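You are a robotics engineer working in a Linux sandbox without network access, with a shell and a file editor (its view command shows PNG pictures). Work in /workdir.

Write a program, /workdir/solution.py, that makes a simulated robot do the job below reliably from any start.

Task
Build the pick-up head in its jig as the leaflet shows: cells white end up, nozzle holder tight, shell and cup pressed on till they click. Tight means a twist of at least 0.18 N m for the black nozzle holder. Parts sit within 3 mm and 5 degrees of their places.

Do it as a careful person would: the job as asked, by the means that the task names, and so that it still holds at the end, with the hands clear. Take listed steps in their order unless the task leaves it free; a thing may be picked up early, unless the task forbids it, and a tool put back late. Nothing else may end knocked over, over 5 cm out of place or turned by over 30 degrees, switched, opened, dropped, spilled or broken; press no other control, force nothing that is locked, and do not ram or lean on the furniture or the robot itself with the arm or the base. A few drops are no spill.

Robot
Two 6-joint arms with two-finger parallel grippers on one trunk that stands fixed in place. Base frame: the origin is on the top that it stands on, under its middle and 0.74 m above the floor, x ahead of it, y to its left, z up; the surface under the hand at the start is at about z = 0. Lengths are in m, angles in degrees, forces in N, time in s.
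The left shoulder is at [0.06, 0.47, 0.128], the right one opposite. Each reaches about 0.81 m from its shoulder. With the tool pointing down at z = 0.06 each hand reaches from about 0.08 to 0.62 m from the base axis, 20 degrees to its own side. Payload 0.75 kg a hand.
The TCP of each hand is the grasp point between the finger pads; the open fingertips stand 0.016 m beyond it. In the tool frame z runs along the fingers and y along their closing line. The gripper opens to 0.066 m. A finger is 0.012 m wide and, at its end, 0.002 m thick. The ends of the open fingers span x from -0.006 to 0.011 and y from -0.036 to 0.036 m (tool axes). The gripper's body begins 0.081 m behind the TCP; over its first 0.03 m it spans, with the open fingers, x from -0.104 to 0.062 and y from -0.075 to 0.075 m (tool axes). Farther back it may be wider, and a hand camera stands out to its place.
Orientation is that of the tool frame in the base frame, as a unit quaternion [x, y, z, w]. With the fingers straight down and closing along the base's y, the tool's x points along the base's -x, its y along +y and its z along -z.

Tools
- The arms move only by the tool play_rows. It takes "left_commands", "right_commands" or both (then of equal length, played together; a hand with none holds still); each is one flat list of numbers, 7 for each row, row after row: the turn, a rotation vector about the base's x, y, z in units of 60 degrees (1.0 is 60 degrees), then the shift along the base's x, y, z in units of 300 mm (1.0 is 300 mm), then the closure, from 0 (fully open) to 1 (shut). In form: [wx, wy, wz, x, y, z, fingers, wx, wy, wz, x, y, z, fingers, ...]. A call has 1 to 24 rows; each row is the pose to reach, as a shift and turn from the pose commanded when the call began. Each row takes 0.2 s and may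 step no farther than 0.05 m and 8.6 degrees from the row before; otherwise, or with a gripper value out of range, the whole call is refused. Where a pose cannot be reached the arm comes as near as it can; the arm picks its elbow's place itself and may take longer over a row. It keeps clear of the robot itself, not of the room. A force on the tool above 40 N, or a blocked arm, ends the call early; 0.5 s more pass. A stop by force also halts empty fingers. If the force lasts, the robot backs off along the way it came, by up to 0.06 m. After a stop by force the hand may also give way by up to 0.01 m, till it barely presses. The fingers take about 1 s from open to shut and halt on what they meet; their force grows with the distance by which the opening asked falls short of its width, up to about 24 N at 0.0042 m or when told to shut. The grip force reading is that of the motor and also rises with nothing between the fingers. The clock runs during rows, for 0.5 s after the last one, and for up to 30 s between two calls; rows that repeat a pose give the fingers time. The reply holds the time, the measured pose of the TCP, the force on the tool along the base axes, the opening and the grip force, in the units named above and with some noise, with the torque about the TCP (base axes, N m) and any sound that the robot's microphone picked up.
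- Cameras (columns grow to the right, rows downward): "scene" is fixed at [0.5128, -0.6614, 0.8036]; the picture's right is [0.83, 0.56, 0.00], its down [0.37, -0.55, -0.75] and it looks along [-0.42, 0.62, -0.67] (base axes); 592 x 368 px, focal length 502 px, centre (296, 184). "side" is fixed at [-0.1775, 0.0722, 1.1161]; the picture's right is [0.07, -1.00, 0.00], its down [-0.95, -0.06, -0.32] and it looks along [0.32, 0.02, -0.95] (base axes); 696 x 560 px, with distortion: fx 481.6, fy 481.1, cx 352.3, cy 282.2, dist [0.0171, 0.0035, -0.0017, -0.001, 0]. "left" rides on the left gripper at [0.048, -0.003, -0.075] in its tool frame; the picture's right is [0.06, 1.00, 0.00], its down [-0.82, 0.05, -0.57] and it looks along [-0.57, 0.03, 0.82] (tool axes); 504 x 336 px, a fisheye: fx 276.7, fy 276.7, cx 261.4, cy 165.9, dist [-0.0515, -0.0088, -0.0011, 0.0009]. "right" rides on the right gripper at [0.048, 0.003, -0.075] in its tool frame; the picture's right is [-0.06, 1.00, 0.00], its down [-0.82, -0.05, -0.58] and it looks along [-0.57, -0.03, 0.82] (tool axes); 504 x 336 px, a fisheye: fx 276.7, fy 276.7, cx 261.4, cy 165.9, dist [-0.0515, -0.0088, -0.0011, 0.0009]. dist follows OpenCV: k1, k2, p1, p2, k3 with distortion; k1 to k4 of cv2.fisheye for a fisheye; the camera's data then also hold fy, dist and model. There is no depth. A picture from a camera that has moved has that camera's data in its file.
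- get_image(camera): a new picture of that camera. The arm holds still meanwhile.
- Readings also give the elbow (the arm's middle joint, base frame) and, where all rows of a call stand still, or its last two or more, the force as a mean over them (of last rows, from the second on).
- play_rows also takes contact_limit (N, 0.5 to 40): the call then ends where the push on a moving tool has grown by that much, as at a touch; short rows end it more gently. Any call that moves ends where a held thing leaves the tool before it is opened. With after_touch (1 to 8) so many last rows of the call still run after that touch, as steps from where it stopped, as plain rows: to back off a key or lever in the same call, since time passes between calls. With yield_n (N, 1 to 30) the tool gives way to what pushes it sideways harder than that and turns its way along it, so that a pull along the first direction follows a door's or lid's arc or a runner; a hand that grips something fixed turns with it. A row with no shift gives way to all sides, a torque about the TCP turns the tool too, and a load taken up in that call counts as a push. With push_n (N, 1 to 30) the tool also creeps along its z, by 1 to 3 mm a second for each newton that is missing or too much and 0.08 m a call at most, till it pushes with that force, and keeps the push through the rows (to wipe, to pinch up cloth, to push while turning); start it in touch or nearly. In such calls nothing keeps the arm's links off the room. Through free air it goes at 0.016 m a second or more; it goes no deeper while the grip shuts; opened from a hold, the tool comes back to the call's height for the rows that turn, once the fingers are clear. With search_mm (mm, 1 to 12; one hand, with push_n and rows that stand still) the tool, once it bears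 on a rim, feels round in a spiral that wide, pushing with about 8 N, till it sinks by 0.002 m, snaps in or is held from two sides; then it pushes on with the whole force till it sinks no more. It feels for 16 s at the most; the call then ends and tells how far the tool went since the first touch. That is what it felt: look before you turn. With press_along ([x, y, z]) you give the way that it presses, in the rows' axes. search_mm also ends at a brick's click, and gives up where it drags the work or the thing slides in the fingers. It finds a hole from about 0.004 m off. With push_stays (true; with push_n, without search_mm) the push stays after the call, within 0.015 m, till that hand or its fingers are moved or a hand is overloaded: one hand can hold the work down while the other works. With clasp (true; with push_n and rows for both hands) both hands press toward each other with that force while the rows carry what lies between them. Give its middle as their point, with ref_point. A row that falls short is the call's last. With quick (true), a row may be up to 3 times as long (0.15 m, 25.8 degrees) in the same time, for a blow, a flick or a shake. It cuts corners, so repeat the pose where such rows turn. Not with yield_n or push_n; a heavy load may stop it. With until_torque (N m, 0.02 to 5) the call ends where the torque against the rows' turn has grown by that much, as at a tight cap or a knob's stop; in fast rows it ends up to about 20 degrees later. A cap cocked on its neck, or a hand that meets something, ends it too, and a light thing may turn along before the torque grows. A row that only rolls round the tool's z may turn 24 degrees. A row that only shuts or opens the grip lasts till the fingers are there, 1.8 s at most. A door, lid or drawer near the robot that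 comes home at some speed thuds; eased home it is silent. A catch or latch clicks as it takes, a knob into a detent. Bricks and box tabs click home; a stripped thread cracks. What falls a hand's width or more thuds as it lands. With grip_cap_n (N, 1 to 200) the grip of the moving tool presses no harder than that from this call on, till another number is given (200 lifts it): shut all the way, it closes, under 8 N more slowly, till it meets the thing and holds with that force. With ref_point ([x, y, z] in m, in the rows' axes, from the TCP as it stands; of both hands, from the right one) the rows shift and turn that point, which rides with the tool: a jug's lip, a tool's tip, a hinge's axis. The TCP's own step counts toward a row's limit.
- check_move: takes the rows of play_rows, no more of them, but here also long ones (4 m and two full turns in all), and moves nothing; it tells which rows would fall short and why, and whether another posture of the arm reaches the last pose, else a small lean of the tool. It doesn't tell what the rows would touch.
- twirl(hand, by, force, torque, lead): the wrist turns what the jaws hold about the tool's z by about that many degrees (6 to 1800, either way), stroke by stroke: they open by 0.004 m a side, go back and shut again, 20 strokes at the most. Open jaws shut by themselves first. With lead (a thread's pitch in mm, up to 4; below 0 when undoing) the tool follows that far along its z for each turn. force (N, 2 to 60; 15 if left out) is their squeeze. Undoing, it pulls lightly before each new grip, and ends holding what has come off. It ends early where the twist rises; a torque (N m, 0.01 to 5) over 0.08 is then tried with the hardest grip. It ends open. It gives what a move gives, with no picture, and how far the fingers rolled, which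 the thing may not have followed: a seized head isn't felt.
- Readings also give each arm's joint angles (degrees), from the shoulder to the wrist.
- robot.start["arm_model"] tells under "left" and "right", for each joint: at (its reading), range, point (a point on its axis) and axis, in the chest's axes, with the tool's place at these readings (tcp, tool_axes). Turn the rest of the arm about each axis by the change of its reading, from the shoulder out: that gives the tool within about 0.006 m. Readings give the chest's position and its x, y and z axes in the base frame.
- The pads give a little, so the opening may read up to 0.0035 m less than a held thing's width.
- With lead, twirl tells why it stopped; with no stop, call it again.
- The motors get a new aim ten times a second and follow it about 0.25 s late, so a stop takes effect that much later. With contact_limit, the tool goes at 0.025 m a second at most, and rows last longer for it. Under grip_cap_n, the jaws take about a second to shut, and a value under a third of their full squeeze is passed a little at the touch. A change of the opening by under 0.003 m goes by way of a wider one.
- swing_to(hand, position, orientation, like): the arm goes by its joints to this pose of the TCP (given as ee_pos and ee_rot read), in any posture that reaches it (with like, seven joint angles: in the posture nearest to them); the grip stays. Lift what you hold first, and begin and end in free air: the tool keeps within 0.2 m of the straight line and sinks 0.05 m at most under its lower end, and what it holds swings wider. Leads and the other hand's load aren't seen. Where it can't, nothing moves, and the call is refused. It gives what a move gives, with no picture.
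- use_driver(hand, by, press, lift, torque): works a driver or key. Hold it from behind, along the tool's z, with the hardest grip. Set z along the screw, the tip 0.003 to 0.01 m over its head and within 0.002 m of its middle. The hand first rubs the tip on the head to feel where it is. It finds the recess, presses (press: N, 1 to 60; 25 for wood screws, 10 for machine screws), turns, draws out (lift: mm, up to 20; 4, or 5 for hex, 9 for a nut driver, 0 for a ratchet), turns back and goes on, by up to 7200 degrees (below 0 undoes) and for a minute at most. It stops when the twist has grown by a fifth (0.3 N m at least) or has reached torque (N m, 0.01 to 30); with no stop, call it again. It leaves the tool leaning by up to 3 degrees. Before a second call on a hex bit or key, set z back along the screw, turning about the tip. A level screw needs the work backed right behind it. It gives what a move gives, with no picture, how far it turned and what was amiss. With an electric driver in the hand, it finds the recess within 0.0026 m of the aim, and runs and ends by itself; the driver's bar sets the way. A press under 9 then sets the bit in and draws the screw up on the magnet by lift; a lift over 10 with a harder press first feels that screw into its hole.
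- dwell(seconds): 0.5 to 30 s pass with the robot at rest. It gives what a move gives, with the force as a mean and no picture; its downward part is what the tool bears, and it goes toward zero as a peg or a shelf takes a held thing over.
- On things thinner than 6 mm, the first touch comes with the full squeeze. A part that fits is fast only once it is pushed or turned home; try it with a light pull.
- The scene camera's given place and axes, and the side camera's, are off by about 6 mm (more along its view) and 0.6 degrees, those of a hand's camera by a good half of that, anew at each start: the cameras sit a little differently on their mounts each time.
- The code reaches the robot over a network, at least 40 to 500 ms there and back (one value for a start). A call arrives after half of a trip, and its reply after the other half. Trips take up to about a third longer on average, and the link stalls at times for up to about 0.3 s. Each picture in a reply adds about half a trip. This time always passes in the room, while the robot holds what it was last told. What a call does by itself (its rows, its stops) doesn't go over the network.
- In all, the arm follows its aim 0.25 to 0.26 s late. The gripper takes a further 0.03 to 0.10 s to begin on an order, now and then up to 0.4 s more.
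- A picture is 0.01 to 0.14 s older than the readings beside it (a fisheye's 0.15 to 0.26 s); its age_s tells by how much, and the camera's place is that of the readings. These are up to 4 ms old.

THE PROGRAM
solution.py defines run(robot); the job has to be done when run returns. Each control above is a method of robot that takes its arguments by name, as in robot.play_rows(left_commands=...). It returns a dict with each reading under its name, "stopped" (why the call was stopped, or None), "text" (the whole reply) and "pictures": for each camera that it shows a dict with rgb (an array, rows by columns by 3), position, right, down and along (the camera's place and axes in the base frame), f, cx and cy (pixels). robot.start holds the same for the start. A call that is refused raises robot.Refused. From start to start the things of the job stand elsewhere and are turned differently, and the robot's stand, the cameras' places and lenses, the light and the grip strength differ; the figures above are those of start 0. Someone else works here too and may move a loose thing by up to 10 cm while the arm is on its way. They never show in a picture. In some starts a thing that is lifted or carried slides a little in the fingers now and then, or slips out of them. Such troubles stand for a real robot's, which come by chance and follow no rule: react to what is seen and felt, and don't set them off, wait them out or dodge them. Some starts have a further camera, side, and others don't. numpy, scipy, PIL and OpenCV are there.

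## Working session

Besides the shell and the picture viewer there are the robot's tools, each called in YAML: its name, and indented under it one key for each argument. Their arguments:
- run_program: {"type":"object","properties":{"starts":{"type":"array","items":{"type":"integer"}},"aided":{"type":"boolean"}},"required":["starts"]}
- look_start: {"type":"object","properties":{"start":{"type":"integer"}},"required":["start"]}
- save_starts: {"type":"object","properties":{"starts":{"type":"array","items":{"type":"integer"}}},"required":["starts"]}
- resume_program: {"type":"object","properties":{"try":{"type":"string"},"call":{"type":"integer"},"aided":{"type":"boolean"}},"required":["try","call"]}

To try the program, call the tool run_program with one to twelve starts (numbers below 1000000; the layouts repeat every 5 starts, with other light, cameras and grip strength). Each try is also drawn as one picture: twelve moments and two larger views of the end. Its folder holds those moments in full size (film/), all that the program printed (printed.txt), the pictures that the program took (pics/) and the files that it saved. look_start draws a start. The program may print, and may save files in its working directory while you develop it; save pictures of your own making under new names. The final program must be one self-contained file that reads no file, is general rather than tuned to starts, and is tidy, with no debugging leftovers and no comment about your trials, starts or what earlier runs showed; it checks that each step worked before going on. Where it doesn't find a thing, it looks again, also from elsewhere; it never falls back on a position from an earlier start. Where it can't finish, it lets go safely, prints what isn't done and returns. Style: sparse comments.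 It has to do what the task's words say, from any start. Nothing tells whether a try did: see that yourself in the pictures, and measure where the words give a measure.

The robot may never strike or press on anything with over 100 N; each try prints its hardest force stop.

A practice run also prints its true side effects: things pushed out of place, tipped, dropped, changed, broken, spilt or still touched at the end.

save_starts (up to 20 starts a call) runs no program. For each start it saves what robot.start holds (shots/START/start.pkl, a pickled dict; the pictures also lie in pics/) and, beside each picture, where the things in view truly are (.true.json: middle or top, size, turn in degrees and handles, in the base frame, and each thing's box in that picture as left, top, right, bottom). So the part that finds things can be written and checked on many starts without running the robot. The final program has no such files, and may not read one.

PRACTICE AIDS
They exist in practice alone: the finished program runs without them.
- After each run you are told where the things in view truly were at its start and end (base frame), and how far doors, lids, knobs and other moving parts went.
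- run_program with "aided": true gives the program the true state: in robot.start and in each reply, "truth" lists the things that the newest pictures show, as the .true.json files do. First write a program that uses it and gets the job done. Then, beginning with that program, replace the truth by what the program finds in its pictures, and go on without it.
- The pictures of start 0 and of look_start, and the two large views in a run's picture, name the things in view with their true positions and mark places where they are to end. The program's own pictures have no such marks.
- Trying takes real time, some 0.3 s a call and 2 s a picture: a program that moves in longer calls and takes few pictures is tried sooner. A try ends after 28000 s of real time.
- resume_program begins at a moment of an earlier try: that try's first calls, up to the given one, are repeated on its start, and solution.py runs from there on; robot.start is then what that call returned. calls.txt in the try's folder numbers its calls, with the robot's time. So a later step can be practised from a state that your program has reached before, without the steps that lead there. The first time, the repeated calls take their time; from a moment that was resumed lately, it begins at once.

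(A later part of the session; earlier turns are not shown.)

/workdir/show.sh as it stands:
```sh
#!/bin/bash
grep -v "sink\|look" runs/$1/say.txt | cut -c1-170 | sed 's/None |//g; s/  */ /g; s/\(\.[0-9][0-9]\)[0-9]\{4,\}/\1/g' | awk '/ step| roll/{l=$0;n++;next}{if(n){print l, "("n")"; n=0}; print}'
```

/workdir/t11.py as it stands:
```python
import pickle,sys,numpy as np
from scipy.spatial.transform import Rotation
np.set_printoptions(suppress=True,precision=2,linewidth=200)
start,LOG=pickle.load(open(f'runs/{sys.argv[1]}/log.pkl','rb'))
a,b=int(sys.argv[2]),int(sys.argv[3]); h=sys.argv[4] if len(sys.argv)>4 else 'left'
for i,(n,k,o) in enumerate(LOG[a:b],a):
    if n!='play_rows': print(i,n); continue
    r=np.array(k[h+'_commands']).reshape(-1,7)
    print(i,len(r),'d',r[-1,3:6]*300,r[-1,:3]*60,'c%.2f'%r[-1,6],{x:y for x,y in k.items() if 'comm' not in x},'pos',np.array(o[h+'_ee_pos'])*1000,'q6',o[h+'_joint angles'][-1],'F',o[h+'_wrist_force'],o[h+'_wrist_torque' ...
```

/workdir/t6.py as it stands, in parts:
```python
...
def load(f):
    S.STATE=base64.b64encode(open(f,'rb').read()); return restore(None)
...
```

run_program:
  starts: [1,2,3,4,5]
  aided: true

```text
start 1: the program ran to its end; ended at 1201 s after 777 calls; force stops 0; side effects: none; picture: runs/035_start1/film.png
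truly, at the start (base frame, m): purple cell middle [0.064, 0.304, 0.029], turned 87.0 degrees; purple cell middle [0.061, 0.259, 0.029], turned 87.0 degrees; small air pump middle [0.058, 0.214, 0.03], turned 87.0 degrees; yellow filter middle [0.056, 0.169, 0.016], turned 87.0 degrees; green seal ring middle [0.131, -0.076, 0.015], turned 74.0 degrees; white shell middle [0.243, 0.225, 0.035], turned -88.0 degrees; black nozzle holder middle [0.039, -0.076, 0.026], turned 95.0 degrees; red suction cup middle [0.109, -0.152, 0.009], turned 117.0 degrees; leaflet middle [0.389, -0.58, 0.133], turned -90.0 degrees; white sample box right lid wing middle [0.151, -0.549, 0.002], turned to 0.0 degrees (shut 90.0, open 0.0); white sample box right back ear middle [0.162, -0.65, 0.002], turned to 0.0 degrees (shut 90.0, open 0.0); white sample box lid middle [0.05, -0.552, 0.002], turned to -0.0 degrees (shut 90.0, open 0.0); white sample box back wall middle [0.05, -0.649, 0.002], turned to -0.0 degrees (shut 90.0, open 0.0)
truly, at the end (base frame, m): purple cell middle [0.1, 0.03, 0.039], turned 100.0 degrees; purple cell middle [0.1, 0.049, 0.039], turned 89.0 degrees; small air pump middle [0.08, 0.039, 0.04], turned 138.0 degrees; yellow filter middle [0.09, 0.04, 0.088], turned 101.0 degrees; green seal ring middle [0.09, 0.04, 0.079], turned 62.0 degrees; white shell middle [0.09, 0.04, 0.055], turned -90.0 degrees; black nozzle holder middle [0.09, 0.04, 0.107], turned 96.0 degrees; red suction cup middle [0.09, 0.04, 0.134], turned 126.0 degrees; leaflet middle [0.389, -0.58, 0.133], turned -90.0 degrees; white sample box right lid wing middle [0.151, -0.549, 0.002], turned to 0.0 degrees (shut 90.0, open 0.0); parts block middle [0.06, 0.237, 0.007], turned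 -93.0 degrees; leaflet middle [0.313, -0.055, 0.133], turned -100.0 degrees; white sample box lid middle [0.05, -0.552, 0.002], turned to -0.0 degrees (shut 90.0, open 0.0); white sample box right back ear middle [0.162, -0.65, 0.002], turned to 0.0 degrees (shut 90.0, open 0.0); seal rest middle [0.125, -0.079, 0.008], turned -106.0 degrees
truly, parts that move: white sample box right lid wing turns from 90 (shut) to 0 (open) degrees: 0 at the start, 0 to 0 on the way, 0 at the end; white sample box right back ear turns from 90 (shut) to 0 (open) degrees: 0 at the start, 0 to 0 on the way, 0 at the end; white sample box lid turns from 90 (shut) to 0 (open) degrees: -0 at the start, -0 to -0 on the way, -0 at the end; white sample box back wall turns from 90 (shut) to 0 (open) degrees: -0 at the start, -0 to -0 on the way, -0 at the end; white sample box right side turns from 90 (shut) to 0 (open) degrees: -0 at the start, -0 to -0 on the way, -0 at the end
done

start 2: the program crashed; ended at 202 s after 162 calls; force stops 0; side effects: none; picture: runs/035_start2/film.png
truly, at the start (base frame, m): purple cell middle [0.003, 0.338, 0.029], turned 93.0 degrees; purple cell middle [0.005, 0.293, 0.029], turned 93.0 degrees; small air pump middle [0.007, 0.248, 0.03], turned 93.0 degrees; yellow filter middle [0.009, 0.203, 0.016], turned 93.0 degrees; green seal ring middle [0.033, -0.097, 0.015], turned 63.0 degrees; white shell middle [0.104, 0.336, 0.035], turned -98.0 degrees; black nozzle holder middle [0.173, 0.001, 0.026], turned 103.0 degrees; red suction cup middle [0.131, -0.231, 0.009], turned 115.0 degrees; leaflet middle [0.439, -0.53, 0.133], turned -90.0 degrees; white sample box right lid wing middle [0.201, -0.499, 0.002],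 turned to 0.0 degrees (shut 90.0, open 0.0); white sample box right back ear middle [0.212, -0.6, 0.002], turned to 0.0 degrees (shut 90.0, open 0.0); white sample box right side middle [0.212, -0.702, 0.002], turned to -0.0 degrees (shut 90.0, open 0.0); white sample box lid middle [0.1, -0.502, 0.002], turned to -0.0 degrees (shut 90.0, open 0.0); white sample box lid flap middle [0.1, -0.41, 0.002], turned to 0.0 degrees (shut 90.0, open 0.0); white sample box back wall middle [0.1, -0.599, 0.002], turned to -0.0 degrees (shut 90.0, open 0.0); white sample box middle [0.1, -0.702, 0.002], turned 0.0 degrees
truly, at the end (base frame, m): purple cell middle [0.003, 0.338, 0.029], turned 93.0 degrees; purple cell middle [0.15, 0.1, 0.039], turned 134.0 degrees; small air pump middle [0.007, 0.248, 0.03], turned 93.0 degrees; yellow filter middle [0.009, 0.203, 0.016], turned 93.0 degrees; green seal ring middle [0.033, -0.097, 0.015], turned 63.0 degrees; white shell middle [0.104, 0.336, 0.035], turned -98.0 degrees; black nozzle holder middle [0.173, 0.001, 0.026], turned 103.0 degrees; red suction cup middle [0.131, -0.231, 0.009], turned 115.0 degrees; parts block middle [0.006, 0.271, 0.007], turned -87.0 degrees; grey end plate middle [0.14, 0.09, 0.018], turned -90.0 degrees; leaflet middle [0.439, -0.53, 0.133], turned -90.0 degrees; white sample box right lid wing middle [0.201, -0.499, 0.002], turned to 0.0 degrees (shut 90.0, open 0.0); white sample box lid flap middle [0.1, -0.41, 0.002], turned to 0.0 degrees (shut 90.0, open 0.0); white sample box lid middle [0.1, -0.502, 0.002], turned to -0.0 degrees (shut 90.0, open 0.0); white sample box right back ear middle [0.212, -0.6, 0.002], turned to 0.0 degrees (shut 90.0, open 0.0); white sample box back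 wall middle [0.1, -0.599, 0.002], turned to -0.0 degrees (shut 90.0, open 0.0)
truly, parts that move: white sample box right lid wing turns from 90 (shut) to 0 (open) degrees: 0 at the start, 0 to 0 on the way, 0 at the end; white sample box right back ear turns from 90 (shut) to 0 (open) degrees: 0 at the start, 0 to 0 on the way, 0 at the end; white sample box right side turns from 90 (shut) to 0 (open) degrees: -0 at the start, -0 to -0 on the way, -0 at the end; white sample box lid turns from 90 (shut) to 0 (open) degrees: -0 at the start, -0 to -0 on the way, -0 at the end; white sample box lid flap turns from 90 (shut) to 0 (open) degrees: 0 at the start, 0 to 0 on the way, 0 at the end; white sample box back wall turns from 90 (shut) to 0 (open) degrees: -0 at the start, -0 to -0 on the way, -0 at the end
Traceback (most recent call last):
  File "solution.py", line 1611, in run
    job.build()
    ~~~~~~~~~^^
  File "solution.py", line 1541, in build
    self.mount(self.to_do[0])
    ~~~~~~~~~~^^^^^^^^^^^^^^^
  File "solution.py", line 1520, in mount
    arm = self.fetch(part)
  File "solution.py", line 1271, in fetch
    arm.glide(raised(arm.pose, grip.lift), 0.004)
    ~~~~~~~~~^^^^^^^^^^^^^^^^^^^^^^^^^^^^^^^^^^^^
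  File "solution.py", line 509, in glide
    self.follow(self.line(self.q, self.reach(pose, self.q), step))
    ~~~~~~~~~~~^^^^^^^^^^^^^^^^^^^^^^^^^^^^^^^^^^^^^^^^^^^^^^^^^^^
  File "solution.py", line 498, in follow
    if not self.play(aims[1:] + aims[-1:]):
           ~~~~~~~~~^^^^^^^^^^^^^^^^^^^^^^
  File "solution.py", line 473, in play
    self.read(self.call("play_rows", **{self.name + "_commands": np.ravel(rows).tolist()}, **options))
              ~~~~~~~~~^^^^^^^^^^^^^^^^^^^^^^^^^^^^^^^^^^^^^^^^^^^^^^^^^^^^^^^^^^^^^^^^^^^^^^^^^^^^^^
  File "solution.py", line 466, in call
    reply = getattr(self.robot, tool)(**arguments)
  File "solution.py", line 1564, in call
    out = getattr(s.r, name)(**k); LOG.append((name, k, out)); return out
Refused: commands must be a list of 7 to 168 entries

start 3: the program ran to its end; ended at 367 s after 226 calls; force stops 0; side effects: none; picture: runs/035_start3/film.png
truly, at the start (base frame, m): purple cell middle [0.009, 0.309, 0.029], turned 102.0 degrees; purple cell middle [0.018, 0.265, 0.029], turned 102.0 degrees; small air pump middle [0.027, 0.221, 0.03], turned 102.0 degrees; yellow filter middle [0.036, 0.177, 0.016], turned 102.0 degrees; green seal ring middle [0.027, -0.118, 0.015], turned 68.0 degrees; white shell middle [0.248, 0.142, 0.035], turned -74.0 degrees; black nozzle holder middle [0.144, -0.174, 0.026], turned 117.0 degrees; red suction cup middle [0.189, -0.29, 0.009], turned 115.0 degrees; leaflet middle [0.389, -0.58, 0.133], turned -90.0 degrees; leaflet middle [0.392, 0.15, 0.133], turned -89.0 degrees; white sample box right lid wing middle [0.151, -0.549, 0.002], turned to 0.0 degrees (shut 90.0, open 0.0); white sample box right back ear middle [0.162, -0.65, 0.002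], turned to 0.0 degrees (shut 90.0, open 0.0); white sample box lid middle [0.05, -0.552, 0.002], turned to -0.0 degrees (shut 90.0, open 0.0); white sample box back wall middle [0.05, -0.649, 0.002], turned to -0.0 degrees (shut 90.0, open 0.0)
truly, at the end (base frame, m): purple cell middle [0.1, 0.03, 0.039], turned 125.0 degrees; purple cell middle [0.1, 0.049, 0.039], turned 120.0 degrees; small air pump middle [0.081, 0.04, 0.04], turned 159.0 degrees; yellow filter middle [0.037, 0.175, 0.016], turned 102.0 degrees; green seal ring middle [0.027, -0.118, 0.015], turned 68.0 degrees; white shell middle [0.248, 0.142, 0.035], turned -74.0 degrees; black nozzle holder middle [0.144, -0.174, 0.026], turned 117.0 degrees; red suction cup middle [0.189, -0.29, 0.009], turned 115.0 degrees; leaflet middle [0.392, 0.15, 0.133], turned -89.0 degrees; grey end plate middle [0.09, 0.04, 0.018], turned -90.0 degrees; parts block middle [0.023, 0.241, 0.007], turned -78.0 degrees; leaflet middle [0.389, -0.58, 0.133], turned -90.0 degrees; seal rest middle [0.027, -0.118, 0.008], turned -112.0 degrees; white sample box right lid wing middle [0.151, -0.549, 0.002], turned to 0.0 degrees (shut 90.0, open 0.0); white sample box lid middle [0.05, -0.552, 0.002], turned to -0.0 degrees (shut 90.0, open 0.0); white sample box right back ear middle [0.162, -0.65, 0.002], turned to 0.0 degrees (shut 90.0, open 0.0)
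truly, parts that move: white sample box right lid wing turns from 90 (shut) to 0 (open) degrees: 0 at the start, 0 to 0 on the way, 0 at the end; white sample box right back ear turns from 90 (shut) to 0 (open) degrees: 0 at the start, 0 to 0 on the way, 0 at the end; white sample box lid turns from 90 (shut) to 0 (open) degrees: -0 at the start, -0 to -0 on the way, -0 at the end; white sample box back wall turns from 90 (shut) to 0 (open) degrees: -0 at the start, -0 to -0 on the way, -0 at the end; white sample box right side turns from 90 (shut) to 0 (open) degrees: -0 at the start, -0 to -0 on the way, -0 at the end; white sample box left lid wing turns from 90 (shut) to 0 (open) degrees: 0 at the start, 0 to 0 on the way, 0 at the end
TROUBLE the shell could not be picked up

start 4: the program crashed; ended at 456 s after 355 calls; force stops 0; side effects: ph seal is still touched; picture: runs/035_start4/film.png
truly, at the start (base frame, m): purple cell middle [0.104, -0.301, 0.029], turned -119.0 degrees; purple cell middle [0.126, -0.261, 0.029], turned -119.0 degrees; small air pump middle [0.148, -0.222, 0.03], turned -119.0 degrees; yellow filter middle [0.17, -0.183, 0.016], turned -119.0 degrees; green seal ring middle [0.055, 0.095, 0.015], turned -58.0 degrees; white shell middle [0.018, -0.308, 0.035], turned 97.0 degrees; black nozzle holder middle [0.098, -0.034, 0.026], turned -129.0 degrees; red suction cup middle [-0.036, 0.131, 0.009], turned -98.0 degrees; parts block middle [0.137, -0.242, 0.007], turned 61.0 degrees; white sample box left lid wing middle [0.152, 0.449, 0.002], turned to 0.0 degrees (shut 90.0, open 0.0); white sample box left back ear middle [0.162, 0.55, 0.002], turned to 0.0 degrees (shut 90.0, open 0.0); white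 sample box left side middle [0.162, 0.652, 0.002], turned to 0.0 degrees (shut 90.0, open 0.0); white sample box lid middle [0.05, 0.452, 0.002], turned to -0.0 degrees (shut 90.0, open 0.0); white sample box lid flap middle [0.05, 0.36, 0.002], turned to 0.0 degrees (shut 90.0, open 0.0); white sample box left front ear middle [0.162, 0.754, 0.002], turned to -0.0 degrees (shut 90.0, open 0.0)
truly, at the end (base frame, m): purple cell middle [0.001, -0.13, 0.039], turned -123.0 degrees; purple cell middle [0.0, -0.15, 0.039], turned -78.0 degrees; small air pump middle [0.019, -0.14, 0.04], turned 32.0 degrees; yellow filter middle [0.011, -0.14, 0.088], turned -74.0 degrees; green seal ring middle [0.074, -0.026, 0.099], turned -55.0 degrees; white shell middle [0.01, -0.14, 0.055], turned 90.0 degrees; black nozzle holder middle [0.098, -0.034, 0.026], turned -129.0 degrees; red suction cup middle [-0.036, 0.131, 0.009], turned -98.0 degrees; grey end plate middle [0.01, -0.14, 0.018], turned 90.0 degrees; seal rest middle [0.049, 0.096, 0.008], turned 123.0 degrees; parts block middle [0.137, -0.242, 0.007], turned 61.0 degrees; leaflet middle [-0.297, -0.16, 0.133], turned 97.0 degrees; white sample box lid flap middle [0.05, 0.36, 0.002], turned to 0.0 degrees (shut 90.0, open 0.0)
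truly, parts that move: white sample box left lid wing turns from 90 (shut) to 0 (open) degrees: 0 at the start, 0 to 0 on the way, 0 at the end; white sample box left back ear turns from 90 (shut) to 0 (open) degrees: 0 at the start, 0 to 0 on the way, 0 at the end; white sample box left side turns from 90 (shut) to 0 (open) degrees: 0 at the start, 0 to 0 on the way, 0 at the end; white sample box lid turns from 90 (shut) to 0 (open) degrees: -0 at the start, -0 to -0 on the way, -0 at the end; white sample box lid flap turns from 90 (shut) to 0 (open) degrees: 0 at the start, 0 to 0 on the way, 0 at the end; white sample box left front ear turns from 90 (shut) to 0 (open) degrees: -0 at the start, -0 to -0 on the way, -0 at the end; white sample box right lid wing turns from 90 (shut) to 0 (open) degrees: 0 at the start, 0 to 0 on the way, 0 at the end; white sample box back wall turns from 90 (shut) to 0 (open) degrees: -0 at the start, -0 to -0 on the way, -0 at the end
Traceback (most recent call last):
  File "solution.py", line 1611, in run
    job.build()
    ~~~~~~~~~^^
  File "solution.py", line 1541, in build
    self.mount(self.to_do[0])
    ~~~~~~~~~~^^^^^^^^^^^^^^^
  File "solution.py", line 1524, in mount
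    self.release(arm, part)
    ~~~~~~~~~~~~^^^^^^^^^^^
  File "solution.py", line 1341, in release
    arm.relax()
    ~~~~~~~~~^^
  File "solution.py", line 539, in relax
    self.play([raised(self.forward(self.q + self.lead(self.q))[0], -MM)] * 2)
    ~~~~~~~~~^^^^^^^^^^^^^^^^^^^^^^^^^^^^^^^^^^^^^^^^^^^^^^^^^^^^^^^^^^^^^^^^
  File "solution.py", line 473, in play
    self.read(self.call("play_rows", **{self.name + "_commands": np.ravel(rows).tolist()}, **options))
              ~~~~~~~~~^^^^^^^^^^^^^^^^^^^^^^^^^^^^^^^^^^^^^^^^^^^^^^^^^^^^^^^^^^^^^^^^^^^^^^^^^^^^^^
  File "solution.py", line 466, in call
    reply = getattr(self.robot, tool)(**arguments)
  File "solution.py", line 1564, in call
    out = getattr(s.r, name)(**k); LOG.append((name, k, out)); return out
Refused: 7.039356905057298 is not a number from -5 to 5

start 5: the program ran to its end; ended at 931 s after 617 calls; force stops 0; side effects: none; picture: runs/035_start5/film.png
truly, at the start (base frame, m): purple cell middle [0.015, 0.256, 0.029], turned 103.0 degrees; purple cell middle [0.026, 0.212, 0.029], turned 103.0 degrees; small air pump middle [0.036, 0.168, 0.03], turned 103.0 degrees; yellow filter middle [0.046, 0.124, 0.016], turned 103.0 degrees; green seal ring middle [0.171, -0.023, 0.015], turned 82.0 degrees; white shell middle [0.164, 0.212, 0.035], turned -95.0 degrees; black nozzle holder middle [0.117, -0.131, 0.026], turned 128.0 degrees; red suction cup middle [0.211, -0.146, 0.009], turned 115.0 degrees; leaflet middle [0.439, -0.53, 0.133], turned -90.0 degrees; white sample box right lid wing middle [0.201, -0.499, 0.002], turned to 0.0 degrees (shut 90.0, open 0.0); white sample box right back ear middle [0.212, -0.6, 0.002], turned to 0.0 degrees (shut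 90.0, open 0.0); white sample box right side middle [0.212, -0.702, 0.002], turned to -0.0 degrees (shut 90.0, open 0.0); white sample box lid middle [0.1, -0.502, 0.002], turned to -0.0 degrees (shut 90.0, open 0.0); white sample box back wall middle [0.1, -0.599, 0.002], turned to -0.0 degrees (shut 90.0, open 0.0); white sample box middle [0.1, -0.702, 0.002], turned 0.0 degrees; white sample box right front ear middle [0.212, -0.804, 0.002], turned to -0.0 degrees (shut 90.0, open 0.0)
truly, at the end (base frame, m): purple cell middle [0.149, 0.08, 0.039], turned 125.0 degrees; purple cell middle [0.15, 0.099, 0.039], turned 122.0 degrees; small air pump middle [0.13, 0.09, 0.04], turned 169.0 degrees; green seal ring middle [0.14, 0.09, 0.079], turned 80.0 degrees; white shell middle [0.14, 0.09, 0.055], turned -90.0 degrees; black nozzle holder middle [0.14, 0.09, 0.107], turned 131.0 degrees; red suction cup middle [0.14, 0.09, 0.134], turned 114.0 degrees; leaflet middle [0.439, -0.53, 0.133], turned -90.0 degrees; white sample box right lid wing middle [0.201, -0.499, 0.002], turned to 0.0 degrees (shut 90.0, open 0.0); white sample box lid flap middle [0.1, -0.41, 0.002], turned to 0.0 degrees (shut 90.0, open 0.0); white sample box lid middle [0.1, -0.502, 0.002], turned to -0.0 degrees (shut 90.0, open 0.0); white sample box right back ear middle [0.212, -0.6, 0.002], turned to 0.0 degrees (shut 90.0, open 0.0); white sample box back wall middle [0.1, -0.599, 0.002], turned to -0.0 degrees (shut 90.0, open 0.0); leaflet middle [0.425, -0.046, 0.133], turned -83.0 degrees; white sample box left lid wing middle [-0.001, -0.499, 0.002], turned to 0.0 degrees (shut 90.0, open 0.0); parts block middle [0.031, 0.191, 0.007], turned -77.0 degrees
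truly, parts that move: white sample box right lid wing turns from 90 (shut) to 0 (open) degrees: 0 at the start, 0 to 0 on the way, 0 at the end; white sample box right back ear turns from 90 (shut) to 0 (open) degrees: 0 at the start, 0 to 0 on the way, 0 at the end; white sample box right side turns from 90 (shut) to 0 (open) degrees: -0 at the start, -0 to -0 on the way, -0 at the end; white sample box lid turns from 90 (shut) to 0 (open) degrees: -0 at the start, -0 to -0 on the way, -0 at the end; white sample box back wall turns from 90 (shut) to 0 (open) degrees: -0 at the start, -0 to -0 on the way, -0 at the end; white sample box right front ear turns from 90 (shut) to 0 (open) degrees: -0 at the start, -0 to -0 on the way, -0 at the end; white sample box left lid wing turns from 90 (shut) to 0 (open) degrees: 0 at the start, 0 to 0 on the way, 0 at the end; white sample box lid flap turns from 90 (shut) to 0 (open) degrees: 0 at the start, 0 to 0 on the way, 0 at the end
done
```

```bash
cd /workdir; for s in 1 5; do echo "#### $s"; ./show.sh 035_start$s | grep -v "merits\|tighten\|press\|checkpoint" | cut -c1-120; done
```

```text
#### 1
pick cell left 0.6 lean 11.99 yaw 266.65
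 held 0.013 33.0 [-5.96 0. 42. ] [11.95 -0. ]
insert cell 0.0
 step [ 0.36 0.19 -9.01] [0.6 0.2 1.4]  (11)
 result [ 0.26 0.23 1.3 -0.4 0.21 0. ] [([0.064, 0.304, 0.029], 0), ([0.1, 0.049, 0.039], 0)]
pick cell left 1.24 lean 19.99 yaw 256.63
 held 0.013 32.7 [-12.02 0. 39.48] [19.58 -0. ]
insert cell 0.12
 step [-0.07 -0.43 -8.86] [ 0.4 -0.5 5.3]  (13)
 result [-0.05 0.18 1.38 -0.18 -0.32 0. ] [([0.1, 0.03, 0.039], 0), ([0.1, 0.049, 0.039], 0)]
pick pump left 1.13 lean 0.0 yaw 296.85
 held 0.0145 33.2 [ 2.58 -0. 45.85] [-0.22 0. ]
insert pump 1.45
 step [-0.43 0.36 -7.6 ] [-0.4 -0.6 1.7]  (16)
 result [ 0.03 0.04 -0.04 -0.07 0.06 -0. ] [([0.081, 0.039, 0.04], 0)]
pick shell left 0.09 lean 0.0 yaw 272.34
 held 0.0448 32.8 [ 1.49 -0. 45.62] [0. 0.]
insert shell 0.03
 step [ 0.28 0.54 -6.29] [ 0. -1.8 3.1]  (17)
 result [ 0.13 0.29 0.58 -0.35 -0.11 -0. ] [([0.09, 0.04, 0.055], 0)]
pick filter left 1.0 lean 0.0 yaw 276.79
 held 0.0126 33.1 [ 3.43 -0. 28.21] [-0.14 0. ]
insert filter 0.26
 step [-0.03 -0.18 -8.2 ] [-0.2 -0.5 2.4]  (11)
 result [ 0.09 0.32 0.4 -0.33 0.1 -0. ] [([0.09, 0.04, 0.088], 0)]
pick seal ring left 0.01 lean 0.0 yaw 289.44
 held 0.0053 32.8 [ 5.46 15.2 20.05] [-0.08 -0. ]
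insert seal ring 0.0
 step [ 0.05 -0.06 -3.22] [-0.6 -2.6 2.9]  (7)
 result [0.53 0.29 0.91 0.05 0.18 0. ] [([0.091, 0.041, 0.079], 0)]
pick nozzle holder left 0.88 lean 0.0 yaw 278.51
 held 0.0318 32.8 [ 0.27 0. 18.72] [ 0.17 -0. ]
insert nozzle holder 0.06
 step [ 0.11 -0.42 -0.16] [0.3 0.8 5. ]  (6)
 result [-0.12 0.33 5.83 -0.28 -0.26 -0. ] [([0.09, 0.04, 0.111], 0)]
strokes -0.27 left 119.99
 roll 75.47 [-0.24 -0.13 22.97] [ 0.2 -1. 0.8] -0.03 0.0321 stopped in row 3 (left hand): the torque grew by the amount 
 result [-0.34 0.3 1.92 -0.34 -0.49 -0. ] [([0.09, 0.04, 0.107], 0)]
pick cup right 0.79 lean 11.99 yaw 81.05
 held 0.0147 33.0 [ 7.08 0. 18.17] [-11.67 -0. ]
insert cup 0.27
 step [-0.09 0.36 -1.5 ] [0.8 4.7 4.8]  (6)
 result [ 0.01 -0.03 0.01 -1.23 -0.47 0. ] [([0.09, 0.04, 0.134], 0)]
push cup 2.22 left -70.26 hung False 0.00
 step [-0.1 -0.67 0.35] [-0.1 -3.2 10.9]  (7)
 result [-0.05 0.13 0.03 -1.16 0.67 0. ] [([0.09, 0.04, 0.134], 0)]
#### 5
pick cell left 0.01 lean 0.0 yaw 252.65
 held 0.013 33.2 [ 2.72 0. 42.85] [-0.19 -0. ]
insert cell 0.0
 step [ 0.03 0.21 -8.02] [ 0. -0.8 1.2]  (10)
 result [ 0.14 0.22 1.36 -0.37 0.11 0. ] [([0.016, 0.256, 0.029], 0), ([0.15, 0.099, 0.039], 0)]
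pick cell left 0.62 lean 11.99 yaw 242.51
 held 0.0128 32.9 [-6.95 0. 41.47] [12.2 -0. ]
insert cell 0.03
 step [-0.36 0.19 -8.49] [ 0.2 -1. 1.5]  (11)
 result [-0.2 0.21 0.75 -0.32 -0.54 -0. ] [([0.149, 0.081, 0.039], 0), ([0.15, 0.099, 0.039], 0)]
pick pump left 1.09 lean 0.0 yaw 282.58
 held 0.0145 33.4 [ 1.99 -0. 45.67] [0.12 0. ]
insert pump 1.71
 step [-0.3 0.57 -7.85] [-0.2 -1. 1.5]  (10)
 result [ 0.04 0.08 0.19 -0.36 0.11 -0. ] [([0.131, 0.09, 0.04], 0)]
pick shell left 0.07 lean 0.0 yaw 355.23
 held 0.0447 32.8 [ 2.42 -0. 45.65] [-0.04 0. ]
insert shell 0.05
 step [ 0.2 -0.39 -6.05] [ 0.4 -2.1 4.7]  (10)
 result [-0.02 0.19 0.97 -0.12 -0.22 0.02] [([0.14, 0.09, 0.055], 0)]
pick filter left 0.98 lean 0.0 yaw 272.45
 held 0.0125 33.2 [ 3.91 -0. 28.65] [0.03 0. ]
insert filter 0.14
 step [ 0.88 -0.9 -7.19] [ 0.5 -0.7 3.2]  (10)
 result [ 0.08 0.12 -0.57 -0.13 0.14 -0. ] [([0.14, 0.091, 0.088], 0)]
pick seal ring left 0.01 lean 0.0 yaw 289.64
 held 0.0055 33.0 [ 4.91 15.2 18.41] [-0.09 0. ]
insert seal ring 0.0
 step [ 0.27 -0.77 -1.63] [ 0. -3.1 8.4]  (6)
 result [0.71 0.05 0.3 0.24 0.3 0. ] [([0.141, 0.091, 0.079], 0)]
pick nozzle holder left 0.74 lean 11.99 yaw 280.08
 held 0.0319 32.9 [ 3.4 0. 20.79] [-11.76 -0. ]
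insert nozzle holder 0.01
 step [-0.18 -0.27 -2.77] [0.3 0.3 6.6]  (7)
 result [ 0.05 -0.31 3.09 0.5 -0.15 -0. ] [([0.14, 0.09, 0.111], 0)]
strokes -0.36 left 180.0
 roll 97.49 [-1.24 -0.91 22.29] [ 0.7 0.2 -0.3] 0.03 0.0319 stopped in row 3 (left hand): the torque grew by the amount 
 result [-0.22 0. 0.93 -0.07 -0.42 -0. ] [([0.14, 0.09, 0.107], 0)]
pick cup left 1.68 lean 19.99 yaw 291.25
 held 0.0148 32.6 [10.16 0. 18.05] [-19.52 -0. ]
insert cup 0.26
 step [-0.16 -0.35 -0.79] [-0.4 -1.1 5.8]  (6)
 result [-0.08 0.05 0.01 1.19 -0.33 0. ] [([0.14, 0.09, 0.134], 0)]
push cup 0.05 left 65.20 hung False 0.00
 step [-0.35 -0.41 0.45] [ 0.2 -3.8 7.3]  (6)
 result [-0.13 0.07 -0.07 -0.67 0.16 0. ] [([0.14, 0.09, 0.134], 0)]
```

```bash
cd /workdir && for s in 2 3 4; do echo "#### $s"; grep -v "  sink" runs/035_start$s/say.txt | sed 's/None |//g; s/  */ /g; s/\(\.[0-9][0-9]\)[0-9]\{4,\}/\1/g' | cut -c1-170 | tail -14; done
```

```text
#### 2
 step [-0.1 -0.31 -3.25] [0.3 0.1 3. ] 
 step [ 0.2 0.07 -4.25] [ 0.2 -2.3 1.8] 
 step [-0. -0.23 -6.24] [-0.3 -0.8 2.6] 
 step [ 0.05 -0.1 -6.74] [ 0.3 -0.2 0.9] 
 step [-0. 0.45 -8.94] [ 0.8 -2.1 1.9] 
 look21 c113 [ 0.04 0.32 0.9 0. -0.11 -0.22] jig:0.87 end :0.63 nozz:0.96 
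 merits [0.79 0.77 0.76 0.45 0.52 0.49]
 result [ 0.1 0.07 -0.1 -0.02 0.11 0. ] [([0.003, 0.338, 0.029], 0), ([0.15, 0.1, 0.039], 0)]
== checkpoint 1 call 113 t None
pick cell left 2.21 lean 27.99 yaw 251.89
 look22 c115 [-0.38 0.93 0.47 0.12 0.03 0.14] rack:0.93 shel:0.80 cell:1.00 pump:0.56 
 look23 c117 [ 0.13 -0.07 0.15 -0.03 -0.05 -0.04] rack:0.94 shel:0.78 cell:1.00 pump:0.61 
 look24 c132 [ 0.06 0.25 -0.29 0.01 0. -0.04] rack:0.96 shel:0.77 cell:1.00 pump:0.62 
 held 0.0 22.1 [-40.08 -0. 78.14] [26.83 0. ]
#### 3
 look46 c198 [ 0.04 -0. -0.11 0.01 -0.04 0.03] jig:0.83 shel:0.39 
pick shell left 0.15 lean 0.0 yaw 285.76
 look47 c200 [-0.09 -0.06 0.13 -0.02 0.09 0.04] jig:0.76 shel:0.57 
 look48 c202 [-0.06 -0.1 -0.05 0.05 -0.02 0.01] jig:0.77 shel:0.53 
 look49 c208 [-0.04 0.23 -0.16 0.01 -0.07 -0.07] jig:0.71 shel:0.45 
pick shell left 0.15 lean 0.0 yaw 285.76
 look50 c210 [ 0.15 -0.26 0.29 -0.12 0.04 0.11] jig:0.80 shel:0.57 pump:0.20 
 look51 c212 [-0.2 -0.01 -0.23 0.06 -0.04 -0.02] jig:0.75 shel:0.53 
 look52 c216 [-0.06 0.24 -0.11 0.01 -0.06 -0.08] jig:0.78 shel:0.44 
pick shell left 0.15 lean 0.0 yaw 285.74
 look53 c218 [-0.08 0.11 0.36 -0.05 0.16 0.04] jig:0.81 shel:0.55 pump:0.92 cell:0.27 
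 look54 c220 [ 0.26 -0.11 -0.15 0.07 -0.07 0. ] jig:0.79 shel:0.55 
 look55 c224 [-0.11 0.16 0.02 -0.01 -0.02 -0.05] jig:0.90 shel:0.42 
TROUBLE the shell could not be picked up
#### 4
 step [ 64.68 114.24 7.49] [ 0.1 1.8 -0.5] left hand out of reach, approached as far as the arm can: row 1 (row 1: the arm would meet the robot's body; short by 0.005 m a
 step [ 64.69 114.24 7.39] [0.1 1. 0.9] left hand out of reach, approached as far as the arm can: row 1 (row 1: the arm would meet the robot's body; short by 0.005 m and 
 step [ 64.69 114.24 7.39] [0.4 0.2 0.4] left hand out of reach, approached as far as the arm can: row 1 (row 1: the arm would meet the robot's body; short by 0.005 m and
 step [ 64.69 114.24 7.39] [0.2 0.8 0.7] left hand out of reach, approached as far as the arm can: row 1 (row 1: the arm would meet the robot's body; short by 0.005 m and
 step [ 64.66 114.26 7.28] [-0.7 1.1 0.6] left hand out of reach, approached as far as the arm can: row 1 (row 1: the arm would meet the robot's body; short by 0.005 m an
 step [ 64.66 114.26 7.28] [-0.2 1.3 0.6] left hand out of reach, approached as far as the arm can: row 1 (row 1: the arm would meet the robot's body; short by 0.004 m an
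 step [ 64.66 114.26 7.28] [0.9 0.6 0. ] left hand out of reach, approached as far as the arm can: row 1 (row 1: the arm would meet the robot's body; short by 0.005 m and
 step [ 64.66 114.26 7.18] [-0.8 0.6 0.9] left hand out of reach, approached as far as the arm can: row 1 (row 1: the arm would meet the robot's body; short by 0.005 m an
 step [ 64.66 114.26 7.18] [0.4 0.7 0.7] left hand out of reach, approached as far as the arm can: row 1 (row 1: the arm would meet the robot's body; short by 0.005 m and
 step [ 64.66 114.16 7.18] [-0.8 0.9 0.1] left hand out of reach, approached as far as the arm can: row 1 (row 1: the arm would meet the robot's body; short by 0.005 m an
 step [ 64.66 114.16 7.18] [ 0.2 0.4 -0.7] left hand out of reach, approached as far as the arm can: row 1 (row 1: the arm would meet the robot's body; short by 0.004 m a
 step [ 64.66 114.36 6.98] [0. 1.4 0.4] left hand out of reach, approached as far as the arm can: row 1 (row 1: the arm would meet the robot's body; short by 0.004 m and 
 step [ 64.66 114.36 6.98] [-0.5 1. 0.1] left hand out of reach, approached as far as the arm can: row 1 (row 1: the arm would meet the robot's body; short by 0.005 m and
 step [ 64.66 114.36 6.98] [0.2 1. 0. ] left hand out of reach, approached as far as the arm can: row 1 (row 1: the arm would meet the robot's body; short by 0.005 m and 
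```

```bash
cd /workdir && tail -48 runs/035_start2/say.txt | sed 's/None |//g; s/  */ /g' | cut -c1-150; python3 t11.py 035_start2 114 134 | cut -c1-200 | head -8; python3 - <<'E'
import pickle
start,LOG=pickle.load(open('/workdir/runs/035_start2/log.pkl','rb'))
for i in (116,120,125,131,150): print(i,LOG[i][2]['text'][-600:] if LOG[i][0]=='play_rows' else '')
E
```

```text
== checkpoint 1 call 113 t None
pick cell left 2.21 lean 27.999999999999993 yaw 251.89398883398488
 look22 c115 [-0.38 0.93 0.47 0.12 0.03 0.14] rack:0.93 shel:0.80 cell:1.00 pump:0.56 
 look23 c117 [ 0.13 -0.07 0.15 -0.03 -0.05 -0.04] rack:0.94 shel:0.78 cell:1.00 pump:0.61 
 sink [-1.23 -0.36 38.37 -0.54 -0.03 -0.07] [0. 0.2 3.4]
 sink [-1.73 -0.63 37.46 -0.38 -0.05 -0.04] [ 0.2 -0.8 2.1]
 sink [-1.73 -0.63 37.36 -0.38 -0.06 -0.04] [ 0. -0.8 1.8]
 sink [-1.73 -0.53 37.26 -0.38 -0.06 -0.04] [ 0. -0.3 2.7]
 sink [-1.74 -0.43 37.26 -0.38 -0.06 -0.04] [0.1 0.5 2.4]
 sink [-1.74 -0.33 37.16 -0.38 -0.06 -0.03] [-0.4 -0.6 1.4]
 sink [-1.73 -0.26 37.05 -0.28 -0.02 0.06] [ 0.5 -0.8 2. ]
 sink [-1.73 -0.26 37.05 -0.28 -0.02 0.06] [ 0.4 -0.3 2. ]
 sink [-1.73 -0.16 36.95 -0.28 -0.02 0.06] [ 0.6 -0.2 1.3]
 sink [-1.63 -0.16 37.05 -0.28 -0.02 0.06] [0.1 0.2 2. ]
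 sink [-1.63 -0.06 37.05 -0.28 -0.02 0.06] [ 0.5 -0.3 2.2]
 sink [-1.63 -0.06 36.95 -0.28 -0.02 0.06] [0.4 0.4 1.8]
 sink [-1.64 0.04 36.95 -0.28 -0.02 0.06] [0.7 0.7 1.4]
 sink [-1.64 0.04 36.95 -0.28 -0.02 0.06] [ 0.3 -0.3 0.2]
 look24 c132 [ 0.06 0.25 -0.29 0.01 0. -0.04] rack:0.96 shel:0.77 cell:1.00 pump:0.62 
 sink [-1.57 0.31 42.55 -0.27 -0.02 0.02] [0.7 0.4 1.5]
 sink [-1.57 0.31 42.55 -0.27 -0.02 0.02] [ 0.1 -0.2 0.7]
 sink [-1.57 0.41 42.45 -0.27 -0.02 0.03] [0. 0.3 0.1]
 sink [-1.46 0.38 42.44 -0.19 0.04 0.05] [0. 0.1 0. ]
 sink [-1.46 0.48 42.44 -0.19 0.04 0.05] [ 1.3 -1.3 0.4]
 sink [-1.46 0.48 42.44 -0.19 0.04 0.05] [ 0.3 -0.2 1.2]
 sink [-1.46 0.48 42.44 -0.19 0.04 0.05] [0.4 0.5 1.4]
 sink [-1.46 0.48 42.34 -0.19 0.04 0.05] [ 0.1 -0.1 0.2]
 sink [-1.47 0.58 42.34 -0.19 0.04 0.05] [-0.1 0. 0.1]
 sink [-1.47 0.58 42.34 -0.19 0.04 0.05] [1.1 0.4 0.5]
 sink [-1.47 0.58 42.34 -0.19 0.04 0.05] [-1.1 -0.4 1.1]
 sink [-1.47 0.58 42.34 -0.19 0.04 0.05] [0.3 0.9 0.7]
 sink [-1.37 0.98 42.24 -0.19 0.04 0.05] [0.1 0.1 0.5]
 sink [-1.37 0.98 42.24 -0.19 0.04 0.05] [-0.2 0.1 0.7]
 sink [-1.37 0.98 46.14 -0.19 0.04 0.05] [0.2 0.2 0.6]
 sink [-1.37 0.98 46.14 -0.19 0.04 0.05] [-0.4 -0.7 -0.2]
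 sink [-1.37 0.98 46.14 -0.19 0.04 0.05] [-0.7 0.2 0.5]
 sink [-1.37 0.98 46.14 -0.19 0.04 0.05] [-0.3 -0.2 1.2]
 sink [-1.37 0.98 46.14 -0.19 0.04 0.05] [0.5 0.3 1.6]
 sink [-1.38 1.08 46.14 -0.19 0.04 0.05] [0. 0.7 0.3]
 sink [-1.38 1.08 46.14 -0.19 0.04 0.05] [-0.1 -0.2 -0.2]
 sink [-1.38 1.08 46.14 -0.19 0.04 0.05] [0.7 1.3 0.5]
 sink [-1.38 1.08 46.14 -0.19 0.04 0.05] [ 0.8 0.4 -0.2]
 sink [-1.38 1.08 46.14 -0.19 0.04 0.05] [-0.1 0.3 0.1]
 sink [-1.38 1.08 46.14 -0.19 0.04 0.05] [-0.6 0.5 0.3]
 sink [-1.38 1.08 46.14 -0.19 0.04 0.05] [-0.6 -0.6 0. ]
 sink [-1.38 1.08 46.04 -0.19 0.04 0.06] [-0.6 0.3 0.6]
 sink [-1.38 1.08 46.04 -0.19 0.04 0.06] [-0.1 0.4 0.4]
 held 0.0 22.1 [-40.08 -0. 78.14] [26.83 0. ]
114 get_image
115 5 d [ -0.81  -2.21 -24.09] [-0.03  0.31 -0.41] c0.48 {} pos [ 34.4 340.6 100.5] q6 1.8 F [0.0, 0.2, 3.4] 0.0 None []
116 get_image
117 6 d [  0.74   0.21 -24.94] [0.32 0.02 0.04] c0.48 {} pos [ 33.9 340.3  99.6] q6 1.9 F [0.2, -0.8, 2.1] -0.03 None []
118 6 d [  1.04   0.38 -24.07] [0.23 0.03 0.02] c0.48 {} pos [ 33.9 340.3  99.5] q6 1.9 F [0.0, -0.8, 1.8] -0.05 None []
119 6 d [  1.04   0.38 -24.01] [0.23 0.03 0.02] c0.48 {} pos [ 33.9 340.4  99.4] q6 1.9 F [0.0, -0.3, 2.7] -0.05 None []
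120 6 d [  1.04   0.32 -23.97] [0.23 0.03 0.02] c0.48 {} pos [ 33.9 340.5  99.4] q6 1.9 F [0.1, 0.5, 2.4] -0.06 None []
121 6 d [  1.04   0.26 -23.99] [0.23 0.03 0.02] c0.48 {} pos [ 33.9 340.6  99.3] q6 1.9 F [-0.4, -0.6, 1.4] -0.03 None []
116 
120 ach, approached as far as the arm can: row 1 (row 1: the arm would meet the robot's body; short by 0.004 m and 0.0 degrees)
right_ee_pos: [0.2776, -0.3817, 0.2862]
right_ee_rot: [-0.259, 0.966, 0.003, 0.006]
right_wrist_force: [0.0, 0.1, 0.2]
right_wrist_torque: [-0.02, -0.03, -0.02]
right_opening: 0.066
right_grip_force: 0.1
right_joint angles: [22.0, -22.8, 0.0, 101.6, 0.1, 100.6, -8.0]
right_elbow: [0.003, -0.4928, 0.4278]
left joints allow a turn about the tool's z of: [170.0, -170.0]
chest position: [-0.0001, -0.0001, 0.1281]
chest axes: [[1.0, 0.0, 0.0], [0.0, 1.0, 0.0], [0.0, 0.0, 1.0]]
125  reach, approached as far as the arm can: row 1 (row 1: the arm would meet the robot's body; short by 0.004 m and 0.0 degrees)
right_ee_pos: [0.2776, -0.3817, 0.2862]
right_ee_rot: [-0.259, 0.966, 0.003, 0.006]
right_wrist_force: [0.2, 0.1, 0.1]
right_wrist_torque: [0.04, -0.01, 0.0]
right_opening: 0.066
right_grip_force: 0.0
right_joint angles: [22.0, -22.8, 0.0, 101.6, 0.1, 100.6, -8.0]
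right_elbow: [0.003, -0.4928, 0.4278]
left joints allow a turn about the tool's z of: [170.0, -170.0]
chest position: [-0.0001, -0.0001, 0.1281]
chest axes: [[1.0, 0.0, 0.0], [0.0, 1.0, 0.0], [0.0, 0.0, 1.0]]
131 
150 each, approached as far as the arm can: row 1 (row 1: the arm would meet the robot's body; short by 0.005 m and 0.0 degrees)
right_ee_pos: [0.2776, -0.3817, 0.2862]
right_ee_rot: [-0.259, 0.966, 0.003, 0.006]
right_wrist_force: [0.9, 0.1, 0.4]
right_wrist_torque: [-0.02, 0.02, -0.01]
right_opening: 0.066
right_grip_force: 0.0
right_joint angles: [22.0, -22.8, 0.0, 101.6, 0.1, 100.6, -8.0]
right_elbow: [0.003, -0.4928, 0.4278]
left joints allow a turn about the tool's z of: [170.0, -170.0]
chest position: [-0.0001, -0.0001, 0.1281]
chest axes: [[1.0, 0.0, 0.0], [0.0, 1.0, 0.0], [0.0, 0.0, 1.0]]
```

View /workdir/runs/035_start2/film.png

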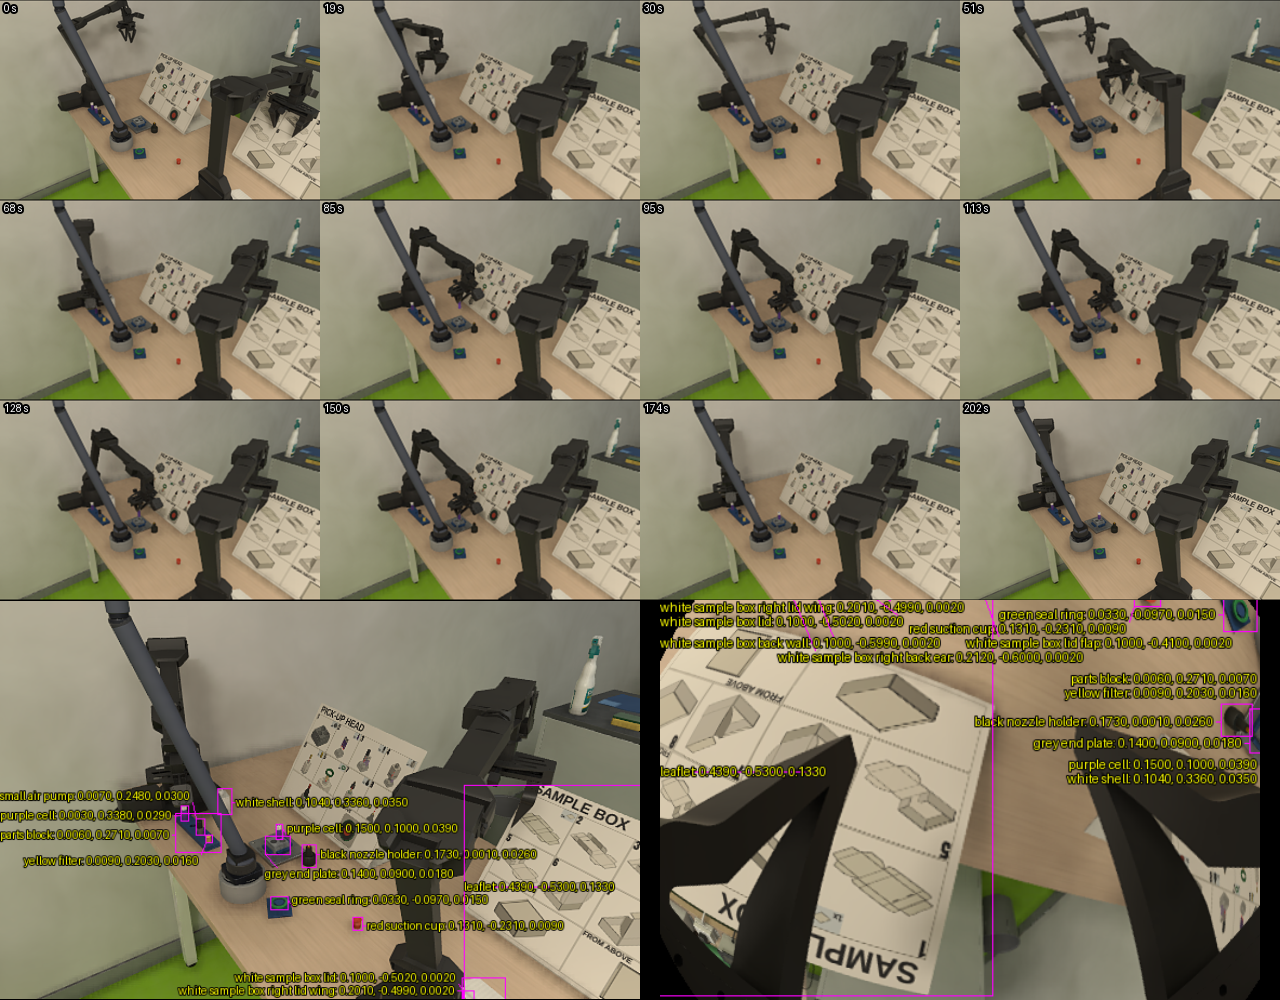

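```bash
cd /workdir && python3 - <<'E'
import pickle,numpy as np,re
for r in ('035_start4','035_start1','035_start3','035_start5','035_start2'):
    start,LOG=pickle.load(open(f'/workdir/runs/{r}/log.pkl','rb')); n=0
    for i,(nm,k,o) in enumerate(LOG):
        t=[l for l in o['text'].split('\n') if 'out of reach' in l or 'short' in l]
        if t and n<3:
            n+=1; h='left' if 'left_commands' in k else 'right'
            print(r,i,len(k[h+'_commands'])//7,o[h+'_ee_pos'],o[h+'_joint angles'],t[0][:330])
E
grep -n "pick seal" -A3 runs/035_start4/say.txt | cut -c1-200; grep "insert seal" -A6 runs/035_start4/say.txt | cut -c1-200
```

```text
035_start4 291 8 [0.0529, -0.0447, 0.125] [90.3, 24.9, 0.0, 75.6, 1.3, 68.1, -15.3] left hand out of reach, approached as far as the arm can: row 4 (row 4: the arm would meet the robot's body; short by 0.022 m and 2.0 degrees)
035_start4 293 16 [0.064, -0.0207, 0.1117] [89.1, 21.8, 0.0, 82.8, 1.1, 65.7, -14.9] left hand out of reach, approached as far as the arm can: row 12 (row 12: the arm would meet the robot's body; short by 0.005 m and 0.0 degrees)
035_start4 295 17 [0.0629, -0.022, 0.1122] [89.2, 22.0, 0.0, 82.5, 1.1, 65.7, -14.9] left hand out of reach, approached as far as the arm can: row 1 (row 1: the arm would meet the robot's body; short by 0.004 m and 0.0 degrees)
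035_start2 115 5 [0.0344, 0.3406, 0.1005] [109.0, -13.2, 0.0, 136.9, -5.2, 89.4, 1.8] left hand out of reach, approached as far as the arm can: row 3 (row 3: the arm would meet the robot's body; short by 0.004 m and 0.0 degrees)
035_start2 117 6 [0.0339, 0.3403, 0.0996] [109.0, -13.0, 0.0, 136.9, -5.1, 89.2, 1.9] left hand out of reach, approached as far as the arm can: row 1 (row 1: the arm would meet the robot's body; short by 0.005 m and 0.0 degrees)
035_start2 118 6 [0.0339, 0.3403, 0.0995] [109.0, -13.0, 0.0, 136.9, -5.1, 89.2, 1.9] left hand out of reach, approached as far as the arm can: row 1 (row 1: the arm would meet the robot's body; short by 0.005 m and 0.0 degrees)
235:pick seal ring left 1.15 lean 19.999999999999993 yaw 260.933967462827
236- look55 c268 [-2.17  0.88  0.18 -0.07 -0.18 -0.29] jig:0.49 seal:0.85 shel:0.60 nozz:0.92 cup:0.92 filt:0.71 
237- look56 c270 [-0.53  0.17  0.07 -0.09  0.06 -0.13] jig:0.46 seal:0.81 shel:0.50 nozz:0.91 cup:0.97 
238-  sink [-4.47  1.99 26.6  -0.14 -0.02  0.03] [-0.2 -1.   2.3]
insert seal ring 0.03
 look61 c293 [ 0.   -0.03 -0.33  0.14  0.02  0.09] seal:0.93 jig:0.89 rack:0.97 shel:0.62 nozz:0.86 held [ 7.48 14.86 19.26] [-19.37   0.04]
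 look62 c295 [-0.07  0.1   0.46 -0.1   0.02  0.02] seal:0.93 jig:0.70 shel:0.68 nozz:0.92 held [ 7.65 14.88 19.35] [-19.19  -0.02]
  sink [ 65.48 113.03  -4.29   7.62  -2.19   8.65] [ 0.7  6.4 -0.5]
  sink [ 64.37 111.75  -3.76   7.46  -2.16   8.65] [ 0.2  6.3 -0.7]
  sink [ 64.07 111.45  -3.76   7.46  -2.18   8.49] [-0.9  4.8 -0.1]
  sink [ 64.07 111.35  -3.76   7.46  -2.18   8.49] [0.8 3.6 0.3]
```

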